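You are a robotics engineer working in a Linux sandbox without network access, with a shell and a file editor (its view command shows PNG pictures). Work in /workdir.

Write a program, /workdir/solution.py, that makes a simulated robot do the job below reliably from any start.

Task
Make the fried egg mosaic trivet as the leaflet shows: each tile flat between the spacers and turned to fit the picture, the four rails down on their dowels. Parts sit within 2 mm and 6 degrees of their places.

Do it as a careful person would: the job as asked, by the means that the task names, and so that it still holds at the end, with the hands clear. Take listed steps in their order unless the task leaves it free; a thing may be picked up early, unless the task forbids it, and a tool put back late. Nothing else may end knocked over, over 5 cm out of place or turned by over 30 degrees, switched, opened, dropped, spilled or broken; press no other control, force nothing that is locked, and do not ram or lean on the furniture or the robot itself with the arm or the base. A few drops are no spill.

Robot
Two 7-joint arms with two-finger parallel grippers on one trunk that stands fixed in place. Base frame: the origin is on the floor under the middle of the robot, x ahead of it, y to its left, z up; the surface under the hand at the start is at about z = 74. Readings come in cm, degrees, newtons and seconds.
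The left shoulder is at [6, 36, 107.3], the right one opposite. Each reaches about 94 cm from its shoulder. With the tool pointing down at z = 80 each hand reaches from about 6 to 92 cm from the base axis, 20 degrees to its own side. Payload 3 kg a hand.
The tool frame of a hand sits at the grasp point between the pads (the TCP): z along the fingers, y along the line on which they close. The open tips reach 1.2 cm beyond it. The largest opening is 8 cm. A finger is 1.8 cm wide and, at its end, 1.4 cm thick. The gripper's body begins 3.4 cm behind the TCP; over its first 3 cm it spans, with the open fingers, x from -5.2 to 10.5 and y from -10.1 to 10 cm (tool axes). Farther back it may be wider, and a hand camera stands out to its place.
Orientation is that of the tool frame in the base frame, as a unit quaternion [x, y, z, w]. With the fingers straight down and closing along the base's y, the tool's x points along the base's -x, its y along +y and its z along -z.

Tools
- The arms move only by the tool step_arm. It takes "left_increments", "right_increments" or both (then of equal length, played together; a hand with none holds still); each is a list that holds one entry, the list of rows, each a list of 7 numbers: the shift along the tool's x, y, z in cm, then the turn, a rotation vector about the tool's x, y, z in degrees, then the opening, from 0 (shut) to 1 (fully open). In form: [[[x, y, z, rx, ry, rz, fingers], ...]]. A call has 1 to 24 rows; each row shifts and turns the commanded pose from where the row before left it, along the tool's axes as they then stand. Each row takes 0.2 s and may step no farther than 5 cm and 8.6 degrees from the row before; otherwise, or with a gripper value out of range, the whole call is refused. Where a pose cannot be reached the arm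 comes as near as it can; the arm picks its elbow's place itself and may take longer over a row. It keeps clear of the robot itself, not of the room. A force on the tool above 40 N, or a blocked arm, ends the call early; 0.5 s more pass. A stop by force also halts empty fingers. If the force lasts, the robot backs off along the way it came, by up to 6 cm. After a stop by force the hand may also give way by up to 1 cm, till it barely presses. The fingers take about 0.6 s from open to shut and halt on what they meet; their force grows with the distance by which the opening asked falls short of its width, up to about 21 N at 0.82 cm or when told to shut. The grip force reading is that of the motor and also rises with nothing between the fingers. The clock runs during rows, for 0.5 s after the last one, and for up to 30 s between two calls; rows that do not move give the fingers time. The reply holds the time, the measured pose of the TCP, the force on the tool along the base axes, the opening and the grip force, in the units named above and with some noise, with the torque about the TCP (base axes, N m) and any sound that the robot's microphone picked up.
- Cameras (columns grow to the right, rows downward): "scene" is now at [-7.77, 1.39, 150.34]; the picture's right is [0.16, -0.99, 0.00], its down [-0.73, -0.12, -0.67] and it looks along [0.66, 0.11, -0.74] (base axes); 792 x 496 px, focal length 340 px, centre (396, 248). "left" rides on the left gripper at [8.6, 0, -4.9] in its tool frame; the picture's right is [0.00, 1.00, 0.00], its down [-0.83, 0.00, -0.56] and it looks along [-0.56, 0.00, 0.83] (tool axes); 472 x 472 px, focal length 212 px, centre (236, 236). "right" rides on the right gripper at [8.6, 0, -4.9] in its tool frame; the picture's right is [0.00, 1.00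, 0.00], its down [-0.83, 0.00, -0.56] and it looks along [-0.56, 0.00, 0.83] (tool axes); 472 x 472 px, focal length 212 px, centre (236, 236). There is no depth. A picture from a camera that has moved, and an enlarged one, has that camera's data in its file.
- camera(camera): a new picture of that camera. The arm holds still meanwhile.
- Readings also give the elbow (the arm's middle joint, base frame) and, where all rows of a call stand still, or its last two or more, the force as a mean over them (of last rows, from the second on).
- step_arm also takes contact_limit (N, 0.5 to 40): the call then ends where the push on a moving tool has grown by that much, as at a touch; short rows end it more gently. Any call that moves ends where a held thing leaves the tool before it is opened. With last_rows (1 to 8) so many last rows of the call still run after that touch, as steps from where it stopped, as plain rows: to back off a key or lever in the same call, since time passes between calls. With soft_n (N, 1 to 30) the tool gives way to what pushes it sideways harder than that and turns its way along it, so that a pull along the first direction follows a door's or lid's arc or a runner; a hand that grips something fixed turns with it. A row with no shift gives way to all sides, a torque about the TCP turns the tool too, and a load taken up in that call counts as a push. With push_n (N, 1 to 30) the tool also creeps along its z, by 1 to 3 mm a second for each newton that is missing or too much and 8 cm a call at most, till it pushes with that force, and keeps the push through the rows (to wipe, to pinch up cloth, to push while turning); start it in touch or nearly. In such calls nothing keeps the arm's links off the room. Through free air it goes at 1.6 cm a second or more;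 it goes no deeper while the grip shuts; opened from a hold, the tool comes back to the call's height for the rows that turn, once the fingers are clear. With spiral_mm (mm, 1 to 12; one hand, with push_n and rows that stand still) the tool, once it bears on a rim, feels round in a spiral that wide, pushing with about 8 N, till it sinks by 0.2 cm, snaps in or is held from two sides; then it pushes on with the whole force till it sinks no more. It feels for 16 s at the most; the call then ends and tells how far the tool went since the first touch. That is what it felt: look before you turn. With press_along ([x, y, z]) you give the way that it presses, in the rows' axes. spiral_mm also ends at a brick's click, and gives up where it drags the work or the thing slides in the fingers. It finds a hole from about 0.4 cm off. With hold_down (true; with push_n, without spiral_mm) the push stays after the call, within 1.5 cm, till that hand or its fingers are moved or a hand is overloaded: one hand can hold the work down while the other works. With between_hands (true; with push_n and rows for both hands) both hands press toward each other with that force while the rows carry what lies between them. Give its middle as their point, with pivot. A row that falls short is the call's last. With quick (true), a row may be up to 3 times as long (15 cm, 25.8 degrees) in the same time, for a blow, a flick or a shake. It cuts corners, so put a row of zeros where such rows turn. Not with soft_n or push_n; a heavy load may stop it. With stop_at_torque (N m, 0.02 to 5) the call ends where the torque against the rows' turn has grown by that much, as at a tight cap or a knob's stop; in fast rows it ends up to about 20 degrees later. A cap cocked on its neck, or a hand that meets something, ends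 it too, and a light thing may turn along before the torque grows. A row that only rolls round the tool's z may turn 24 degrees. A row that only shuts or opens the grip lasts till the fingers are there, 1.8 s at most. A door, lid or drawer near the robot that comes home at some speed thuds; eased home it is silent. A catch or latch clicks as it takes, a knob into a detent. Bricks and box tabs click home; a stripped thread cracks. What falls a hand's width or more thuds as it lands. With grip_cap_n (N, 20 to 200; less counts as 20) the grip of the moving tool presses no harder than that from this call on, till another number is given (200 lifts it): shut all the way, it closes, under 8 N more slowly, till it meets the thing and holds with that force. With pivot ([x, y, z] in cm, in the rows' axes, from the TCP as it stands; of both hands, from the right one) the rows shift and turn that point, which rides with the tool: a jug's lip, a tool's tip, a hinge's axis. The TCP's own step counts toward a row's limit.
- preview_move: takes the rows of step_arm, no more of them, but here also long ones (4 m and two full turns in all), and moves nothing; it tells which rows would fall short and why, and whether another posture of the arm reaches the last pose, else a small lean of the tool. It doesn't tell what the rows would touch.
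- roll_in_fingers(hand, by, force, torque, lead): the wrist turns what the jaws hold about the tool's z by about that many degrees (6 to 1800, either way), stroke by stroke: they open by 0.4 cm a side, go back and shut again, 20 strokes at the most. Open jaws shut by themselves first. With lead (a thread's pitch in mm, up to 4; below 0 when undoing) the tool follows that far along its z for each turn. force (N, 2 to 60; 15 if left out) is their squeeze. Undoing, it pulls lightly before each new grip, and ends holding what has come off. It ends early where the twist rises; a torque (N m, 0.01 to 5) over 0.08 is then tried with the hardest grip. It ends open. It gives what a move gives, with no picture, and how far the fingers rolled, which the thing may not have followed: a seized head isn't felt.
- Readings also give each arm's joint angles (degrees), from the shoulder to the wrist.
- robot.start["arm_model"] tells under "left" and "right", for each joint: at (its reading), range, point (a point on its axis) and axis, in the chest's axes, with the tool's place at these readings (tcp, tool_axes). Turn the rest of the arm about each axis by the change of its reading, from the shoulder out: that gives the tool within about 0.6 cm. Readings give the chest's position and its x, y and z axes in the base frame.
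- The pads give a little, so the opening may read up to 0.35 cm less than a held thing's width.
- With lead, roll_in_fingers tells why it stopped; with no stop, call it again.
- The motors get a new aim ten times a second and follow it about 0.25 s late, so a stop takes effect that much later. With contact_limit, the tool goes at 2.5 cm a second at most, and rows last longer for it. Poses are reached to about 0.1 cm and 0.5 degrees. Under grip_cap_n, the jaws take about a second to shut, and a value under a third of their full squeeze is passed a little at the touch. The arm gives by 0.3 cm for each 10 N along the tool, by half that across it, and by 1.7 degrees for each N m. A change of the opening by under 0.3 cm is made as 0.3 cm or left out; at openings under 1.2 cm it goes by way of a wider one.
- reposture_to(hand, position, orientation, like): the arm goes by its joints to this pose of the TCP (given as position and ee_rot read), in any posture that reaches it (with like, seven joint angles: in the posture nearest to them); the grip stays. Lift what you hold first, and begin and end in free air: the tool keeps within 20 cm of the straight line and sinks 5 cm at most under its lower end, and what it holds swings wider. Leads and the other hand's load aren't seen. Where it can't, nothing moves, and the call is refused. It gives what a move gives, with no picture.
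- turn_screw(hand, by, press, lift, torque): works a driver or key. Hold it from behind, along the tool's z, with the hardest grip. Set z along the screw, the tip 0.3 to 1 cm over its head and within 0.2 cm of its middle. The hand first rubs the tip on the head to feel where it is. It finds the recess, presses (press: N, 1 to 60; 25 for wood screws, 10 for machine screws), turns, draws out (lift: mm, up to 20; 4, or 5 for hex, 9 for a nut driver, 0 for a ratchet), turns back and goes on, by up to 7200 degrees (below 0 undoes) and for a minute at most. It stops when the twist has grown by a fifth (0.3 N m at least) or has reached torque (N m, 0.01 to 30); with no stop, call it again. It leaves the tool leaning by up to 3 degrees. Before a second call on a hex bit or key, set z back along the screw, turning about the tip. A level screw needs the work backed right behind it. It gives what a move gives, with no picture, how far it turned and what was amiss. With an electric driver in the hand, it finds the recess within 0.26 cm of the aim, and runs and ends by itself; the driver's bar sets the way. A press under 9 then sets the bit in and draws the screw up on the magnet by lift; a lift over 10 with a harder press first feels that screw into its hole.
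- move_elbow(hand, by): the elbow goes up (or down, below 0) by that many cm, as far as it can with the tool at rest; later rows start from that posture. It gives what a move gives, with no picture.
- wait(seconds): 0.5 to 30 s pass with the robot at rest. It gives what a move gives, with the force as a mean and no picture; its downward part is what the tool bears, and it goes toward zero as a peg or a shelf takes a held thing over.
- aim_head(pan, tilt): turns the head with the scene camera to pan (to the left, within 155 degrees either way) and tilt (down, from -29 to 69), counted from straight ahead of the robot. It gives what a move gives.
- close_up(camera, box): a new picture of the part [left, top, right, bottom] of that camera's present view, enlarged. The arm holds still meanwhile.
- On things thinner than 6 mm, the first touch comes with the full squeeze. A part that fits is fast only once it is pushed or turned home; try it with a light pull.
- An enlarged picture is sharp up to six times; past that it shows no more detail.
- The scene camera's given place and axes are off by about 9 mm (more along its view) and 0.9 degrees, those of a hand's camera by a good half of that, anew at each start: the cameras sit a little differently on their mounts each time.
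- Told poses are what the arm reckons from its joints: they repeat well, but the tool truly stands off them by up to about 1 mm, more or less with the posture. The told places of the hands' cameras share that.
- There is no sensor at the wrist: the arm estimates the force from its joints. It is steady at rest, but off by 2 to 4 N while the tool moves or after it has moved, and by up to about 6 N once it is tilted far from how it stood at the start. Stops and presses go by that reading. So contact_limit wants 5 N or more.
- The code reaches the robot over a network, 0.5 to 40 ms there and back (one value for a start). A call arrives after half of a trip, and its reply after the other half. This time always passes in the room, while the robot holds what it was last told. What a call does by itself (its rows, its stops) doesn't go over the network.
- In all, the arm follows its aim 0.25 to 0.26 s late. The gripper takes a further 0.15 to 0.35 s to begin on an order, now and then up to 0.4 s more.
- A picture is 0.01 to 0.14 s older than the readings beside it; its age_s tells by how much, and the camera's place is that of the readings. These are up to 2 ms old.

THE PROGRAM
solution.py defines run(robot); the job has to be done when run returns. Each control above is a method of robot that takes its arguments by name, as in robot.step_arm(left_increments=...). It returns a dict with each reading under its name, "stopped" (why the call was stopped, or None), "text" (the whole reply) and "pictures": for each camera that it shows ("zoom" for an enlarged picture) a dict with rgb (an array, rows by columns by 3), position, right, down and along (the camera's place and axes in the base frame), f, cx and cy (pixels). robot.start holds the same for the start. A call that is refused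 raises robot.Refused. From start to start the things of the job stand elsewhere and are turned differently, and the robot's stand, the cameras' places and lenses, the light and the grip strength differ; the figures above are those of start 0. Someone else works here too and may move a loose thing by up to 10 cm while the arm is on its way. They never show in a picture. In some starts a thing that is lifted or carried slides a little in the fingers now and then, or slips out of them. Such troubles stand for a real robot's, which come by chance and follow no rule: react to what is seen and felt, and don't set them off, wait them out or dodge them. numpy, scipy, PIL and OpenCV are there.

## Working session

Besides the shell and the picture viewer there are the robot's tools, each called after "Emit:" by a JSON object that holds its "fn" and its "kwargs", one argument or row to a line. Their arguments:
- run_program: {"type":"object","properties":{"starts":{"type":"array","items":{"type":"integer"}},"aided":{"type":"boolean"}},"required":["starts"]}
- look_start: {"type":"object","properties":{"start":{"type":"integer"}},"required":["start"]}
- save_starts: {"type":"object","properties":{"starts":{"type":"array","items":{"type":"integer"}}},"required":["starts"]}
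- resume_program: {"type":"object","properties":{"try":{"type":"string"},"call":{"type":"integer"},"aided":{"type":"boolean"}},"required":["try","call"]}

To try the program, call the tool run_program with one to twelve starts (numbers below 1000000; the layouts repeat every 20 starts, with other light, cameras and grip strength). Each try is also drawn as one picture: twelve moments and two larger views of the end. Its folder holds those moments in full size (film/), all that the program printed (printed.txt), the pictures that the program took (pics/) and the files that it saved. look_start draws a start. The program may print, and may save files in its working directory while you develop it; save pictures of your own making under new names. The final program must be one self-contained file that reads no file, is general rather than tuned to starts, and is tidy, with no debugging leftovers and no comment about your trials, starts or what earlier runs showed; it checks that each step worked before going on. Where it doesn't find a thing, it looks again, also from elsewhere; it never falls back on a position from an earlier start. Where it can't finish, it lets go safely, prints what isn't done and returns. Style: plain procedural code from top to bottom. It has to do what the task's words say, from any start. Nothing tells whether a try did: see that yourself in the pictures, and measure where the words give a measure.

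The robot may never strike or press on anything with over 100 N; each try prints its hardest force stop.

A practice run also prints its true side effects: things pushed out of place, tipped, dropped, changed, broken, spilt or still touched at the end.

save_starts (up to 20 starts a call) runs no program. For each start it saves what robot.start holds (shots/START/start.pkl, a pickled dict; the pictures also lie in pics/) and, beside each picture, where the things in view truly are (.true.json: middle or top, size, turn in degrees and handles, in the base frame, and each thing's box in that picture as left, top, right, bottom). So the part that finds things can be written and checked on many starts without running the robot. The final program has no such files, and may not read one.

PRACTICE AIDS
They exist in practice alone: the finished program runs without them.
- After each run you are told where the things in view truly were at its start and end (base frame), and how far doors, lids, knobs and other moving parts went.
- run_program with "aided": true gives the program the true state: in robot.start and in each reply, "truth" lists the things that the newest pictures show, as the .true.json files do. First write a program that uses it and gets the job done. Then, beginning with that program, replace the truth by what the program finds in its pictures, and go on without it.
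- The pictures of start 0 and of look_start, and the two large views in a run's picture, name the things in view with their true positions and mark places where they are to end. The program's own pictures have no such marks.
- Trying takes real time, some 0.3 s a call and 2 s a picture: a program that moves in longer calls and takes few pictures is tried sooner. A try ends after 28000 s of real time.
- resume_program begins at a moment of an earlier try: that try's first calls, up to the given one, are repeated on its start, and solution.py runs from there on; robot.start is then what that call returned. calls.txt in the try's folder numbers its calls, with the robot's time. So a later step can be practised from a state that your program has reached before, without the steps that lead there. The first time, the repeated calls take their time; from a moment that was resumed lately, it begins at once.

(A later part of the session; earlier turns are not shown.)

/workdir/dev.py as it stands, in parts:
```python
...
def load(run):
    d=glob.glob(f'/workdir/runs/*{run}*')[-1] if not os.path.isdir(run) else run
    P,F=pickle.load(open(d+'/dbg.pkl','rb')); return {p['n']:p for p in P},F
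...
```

```bash
cd /workdir && cat > tmp/events.py <<'E'
import glob,json,numpy as np
for d in sorted(glob.glob('runs/028_start*')):
    fs=sorted(glob.glob(d+'/pics/*.png')); L=[]
    for f in fs:
        j=json.load(open(f[:-4]+'.json'))
        if 'position' in j: L.append((f.split('/')[-1][:-4],np.array(j['position'])))
    first=next(i for i,(n,p) in enumerate(L) if 'zoom' in n)
    ev=[]
    for i,(n,p) in enumerate(L):
        if i>=first-3 and 'zoom' not in n and 90<p[2]<140 and abs(p[2]-94.9)>.7: ev.append(f'{n}@{p[2]:.0f}(prev {L[i-1][0]})')
    print(d[-2:],' '.join(ev))
E
python tmp/events.py
```

```text
60 
64 
65 075_left@92(prev 063_left) 077_left@92(prev 075_left) 376_left@92(prev 365_left) 378_left@92(prev 376_left) 456_right@97(prev 445_right) 458_right@97(prev 456_right)
69 429_right@97(prev 418_right) 431_right@97(prev 429_right) 443_right@97(prev 434_right) 445_right@97(prev 443_right)
70 
73 
74 189_left@92(prev 178_left) 191_left@92(prev 189_left)
75 
76 055_left@92(prev 052_left) 339_right@91(prev 335_right) 341_right@91(prev 339_right) 343_right@91(prev 341_right) 345_right@91(prev 343_right)
77 461_left@97(prev 452_left) 463_left@97(prev 461_left)
78 
79 222_left@92(prev 212_left) 224_left@92(prev 222_left)
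```

```bash
cd /workdir && cat > tmp/ev2.py <<'E'
import glob,json
from PIL import Image,ImageDraw
E=[(65,63,75),(65,365,376),(65,445,456),(69,418,429),(69,434,443),(74,178,189),(77,452,461),(79,212,222),(76,52,55),(76,335,339)]
W=380; out=Image.new('RGB',(4*W,5*W))
for i,(n,a,b) in enumerate(E):
    for k,c in enumerate((a,b)):
        f=glob.glob(f'runs/028_start{n}/pics/{c:03d}_*.png')[0]
        im=Image.open(f).convert('RGB').resize((W,W),Image.LANCZOS); ImageDraw.Draw(im).text((4,4),f'{n} '+f.split('/')[-1],fill='red')
        out.paste(im,((i%2*2+k)*W,i//2*W))
out.save('tmp/ev028.png')
for n in (76,):
    for f in sorted(glob.glob(f'runs/028_start{n}/pics/*.json')):
        c=int(f.split('/')[-1][:3])
        if 44<c<75 or 328<c<365: print(f.split('/')[-1][:-5],json.load(open(f)).get('position'),end='; ')
E
python tmp/ev2.py
```

```text
052_left [43.48, 17.24, 92.03]; 055_left [50.72, 22.05, 91.87]; 058_left [51.93, 25.03, 86.44]; 067_left [67.5, -0.36, 84.52]; 068_zoom [67.5, -0.36, 84.52]; 331_right [55.41, 3.95, 87.58]; 332_zoom [55.4, 3.95, 87.55]; 335_right [72.08, -22.0, 85.74]; 339_right [59.24, -18.93, 91.31]; 341_right [65.34, -24.54, 91.23]; 343_right [60.05, -11.98, 91.29]; 345_right [74.07, -20.84, 91.3]; 350_right [60.98, -9.79, 85.8]; 357_right [41.72, -7.71, 83.85]; 358_zoom [41.72, -7.7, 83.85]; 364_right [41.51, -7.81, 87.58]; 
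```

View /workdir/tmp/ev028.png

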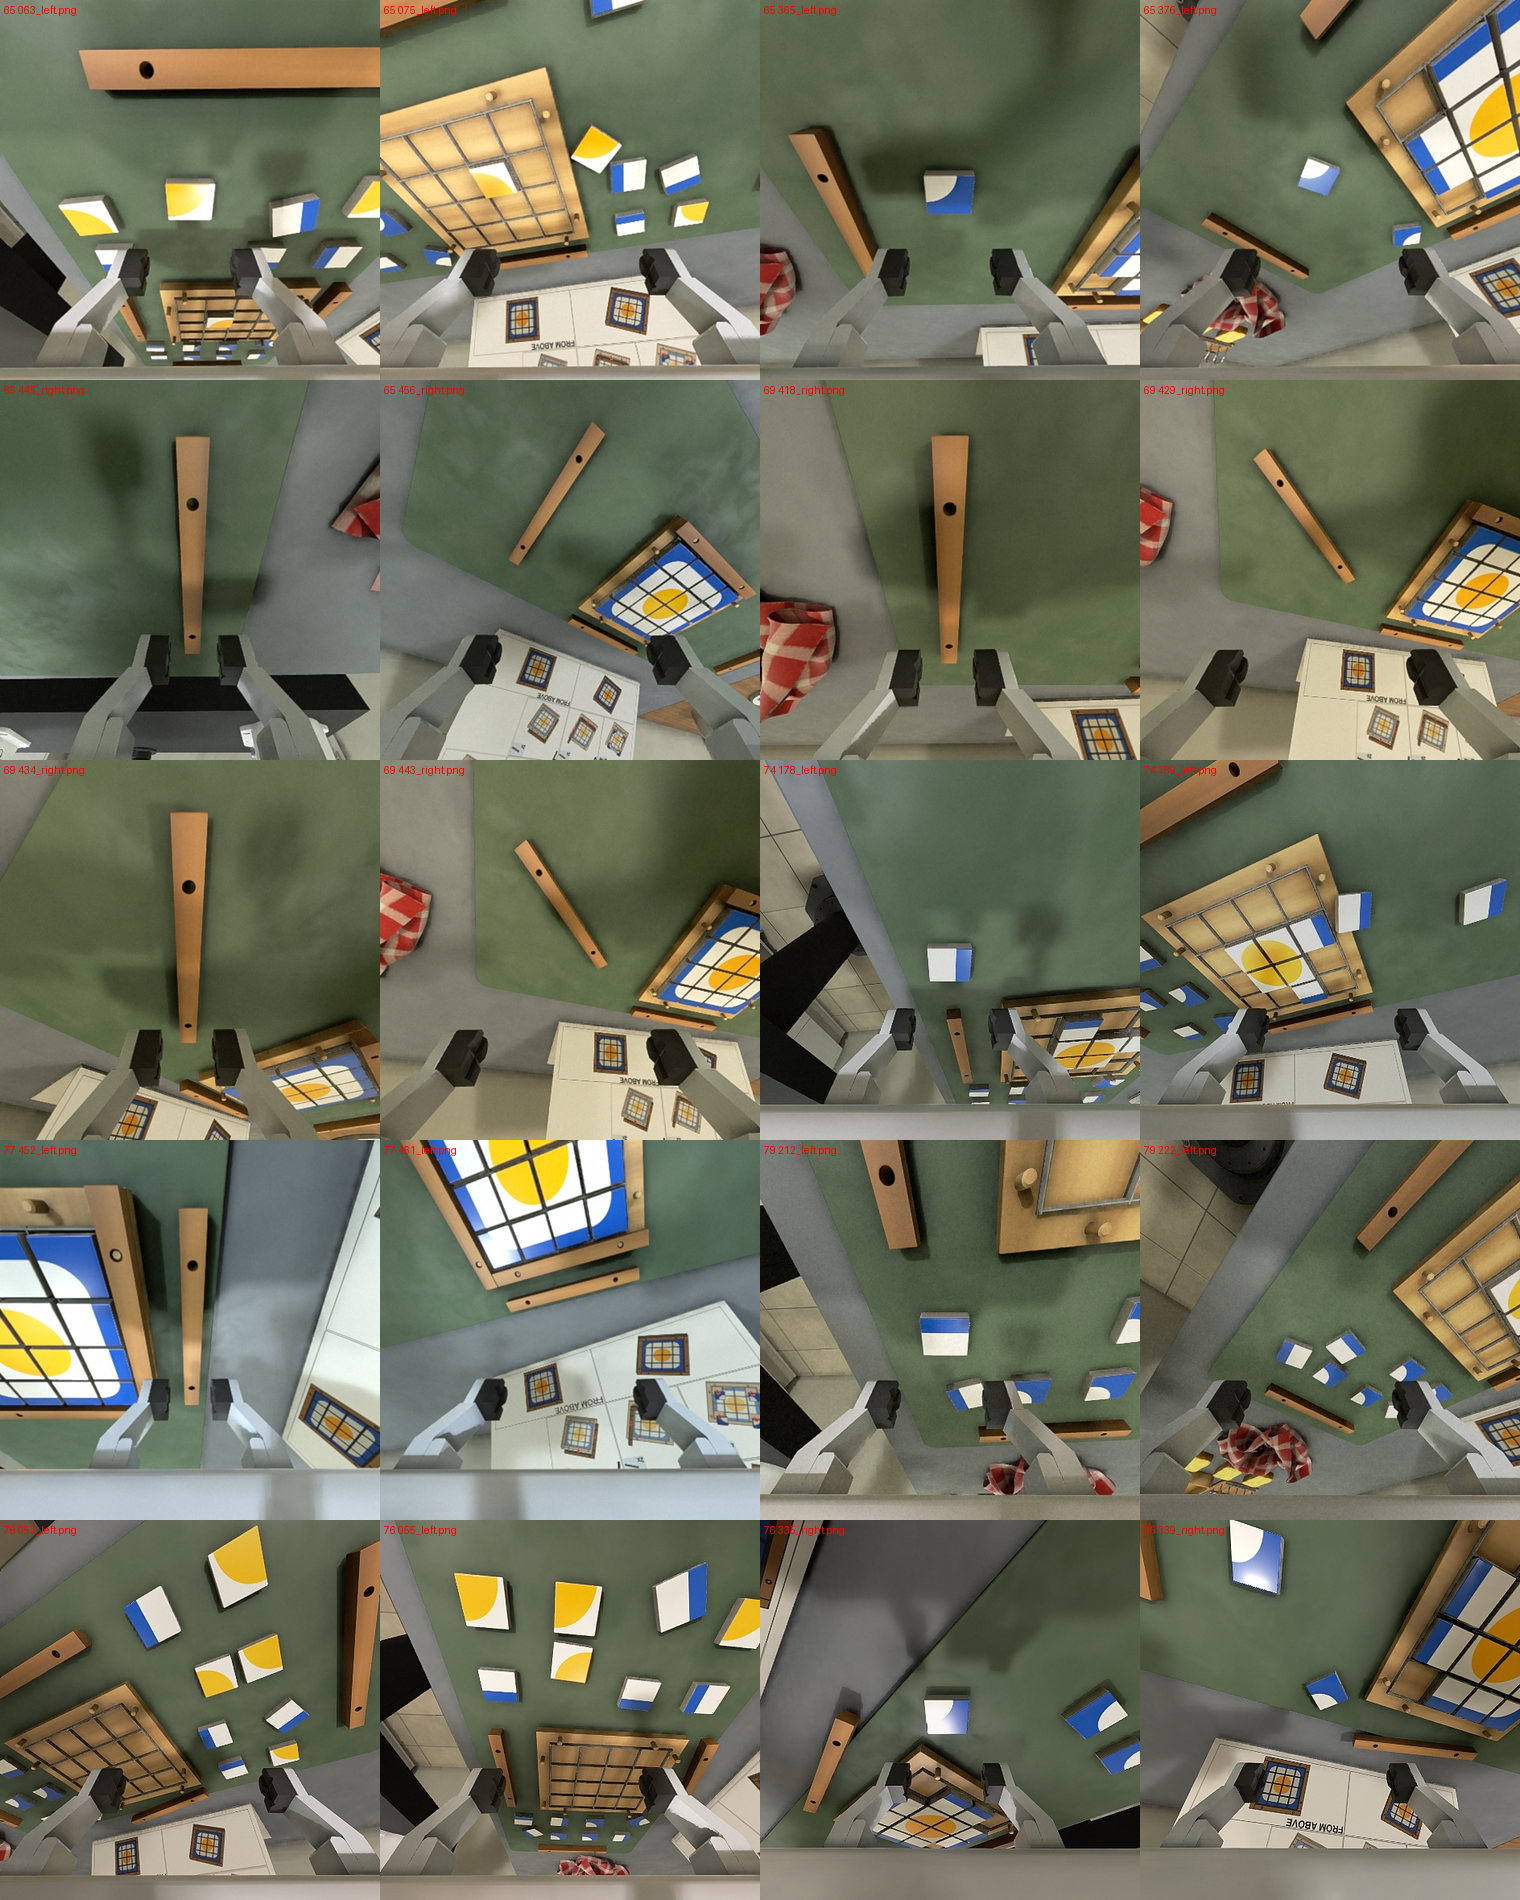

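```bash
cd /workdir && python - <<'E'
import glob
ls=sorted(int(f.split('/')[-1][:3]) for f in glob.glob('runs/028_start76/pics/*.png')); p=max(c for c in ls if c<52); print('76 prev',p)
def show(d,a,b,tag=''):
    L=[l.split() for l in open(d+'/calls.txt') if l[0].isdigit()]
    t=[float(l[1]) for l in L]
    # picture numbers also count preview calls: find the offset by the camera calls
    cams=[i for i,l in enumerate(L) if l[3] in('camera','close_up')]
    pics=sorted({int(f.split('/')[-1][:3]) for f in glob.glob(d+'/pics/*.png')}-{0})
    i,j=cams[pics.index(a)],cams[pics.index(b)]
    print(d[-2:],a,b,len(cams)==len(pics),tag,' '.join('%s%.1f'%(L[k][3][0],t[k]-t[k-1]) for k in range(i+1,j+1)))
for n,a,b in [(65,63,75),(65,365,376),(65,445,456),(69,418,429),(69,434,443),(74,178,189),(77,452,461),(79,212,222),(76,p,52)]:
    show(f'runs/028_start{n}',a,b)
show('runs/028_start76',58,67,'(good pick)')
for n,lo in ((51,142),(55,31)):
    d=f'runs/027_start{n}'
    L=[l.split() for l in open(d+'/calls.txt') if l[0].isdigit()]; t=[float(l[1]) for l in L]
    print(n,'(logged missed grip)',' '.join('%s%.1f'%(L[k][3][0],t[k]-t[k-1]) for k in range(lo-14,lo+10)))
E
python - <<'E'
import glob
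from PIL import Image,ImageDraw
ls=sorted(glob.glob('/workdir/runs/028_start76/pics/*.png')); f=[x for x in ls if int(x.split('/')[-1][:3])<52][-1]
fs=[f,'/workdir/runs/028_start76/pics/052_left.png']+[glob.glob(f'/workdir/runs/028_start{n}/pics/{c}_*.png')[0] for n,c in((77,452),(77,466))  if glob.glob(f'/workdir/runs/028_start{n}/pics/{c}_*.png')]
o=Image.new('RGB',(400*len(fs),400))
for i,x in enumerate(fs):
    im=Image.open(x).convert('RGB').resize((400,400)); ImageDraw.Draw(im).text((4,4),x[-30:],fill='red'); o.paste(im,(400*i,0))
o.save('/workdir/tmp/a.png')
E
cmp solution.py runs/028_start79/solution.py && echo unchanged
```

```text
76 prev 41
65 63 75 True  s1.3 s2.0 s0.9 s1.2 s1.1 s2.2 s0.9 s1.6 s1.3 c0.1
65 365 376 True  s1.3 s1.9 s1.2 s1.1 s1.4 s2.5 s0.8 s1.5 s1.7 c0.1
65 445 456 True  s1.2 s1.9 s1.2 s1.1 s1.3 s1.7 s0.7 s1.6 s4.3 c0.1
69 418 429 True  s1.2 s1.9 s1.1 s0.9 s1.1 s2.1 s0.7 s1.5 s1.9 c0.0
69 434 443 True  s1.1 s1.9 s0.9 s1.0 s1.3 s0.7 s1.5 s1.8 c0.0
74 178 189 True  s1.0 s1.9 s0.9 s1.2 s1.3 s2.5 s0.9 s1.6 s0.9 c0.0
77 452 461 True  s1.2 s2.0 s1.1 s1.2 s1.5 s0.8 s1.5 s2.7 c0.1
79 212 222 True  s1.1 s2.0 s0.9 s1.2 s1.1 s1.1 s1.4 s1.9 c0.0
76 41 52 True  s1.3 s1.9 s1.1 s1.4 s1.3 s1.3 s1.3 s2.4 c0.0
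76 58 67 True (good pick) s1.2 s1.9 s1.1 s1.1 s1.1 s2.9 c0.0
51 (logged missed grip) s1.1 s1.2 s1.3 s3.1 c0.0 c0.1 s1.0 s4.0 s0.7 s1.1 s1.4 c0.0 c0.2 p0.1 s4.7 c0.0 s1.3 s1.9 s1.0 s1.1 s1.5 s1.3 s1.6 s2.7
55 (logged missed grip) s1.9 c0.0 s1.9 c0.0 s1.6 c0.0 s3.3 c0.0 s3.0 s3.3 s3.6 s1.1 c0.0 p9.0 s2.3 c0.0 s1.5 s1.9 s0.9 s1.2 s1.3 s1.3 s1.3 s2.6
unchanged
```

View /workdir/tmp/a.png

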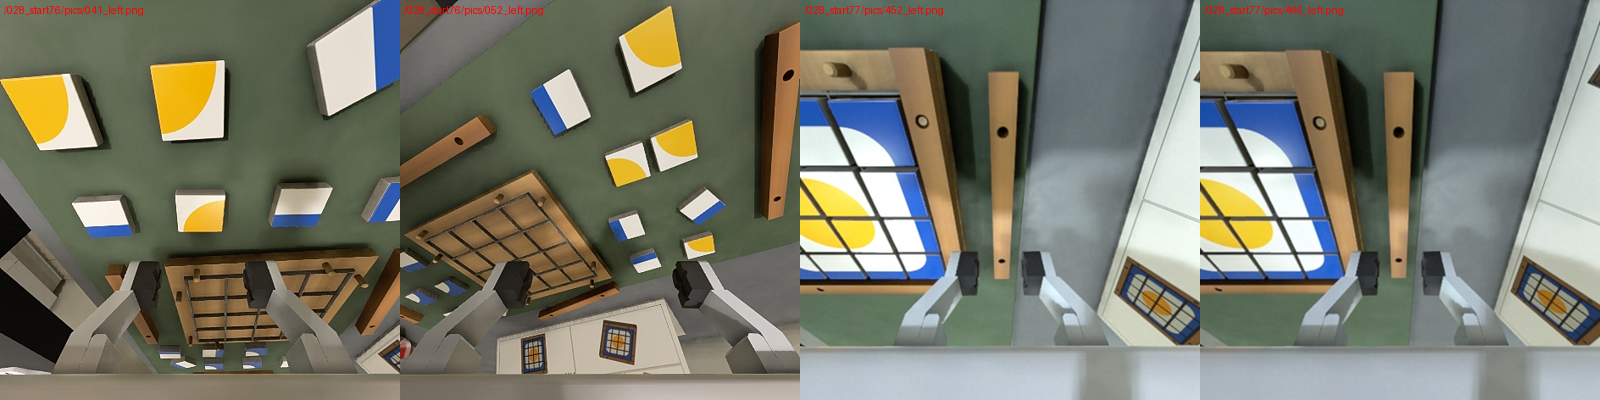

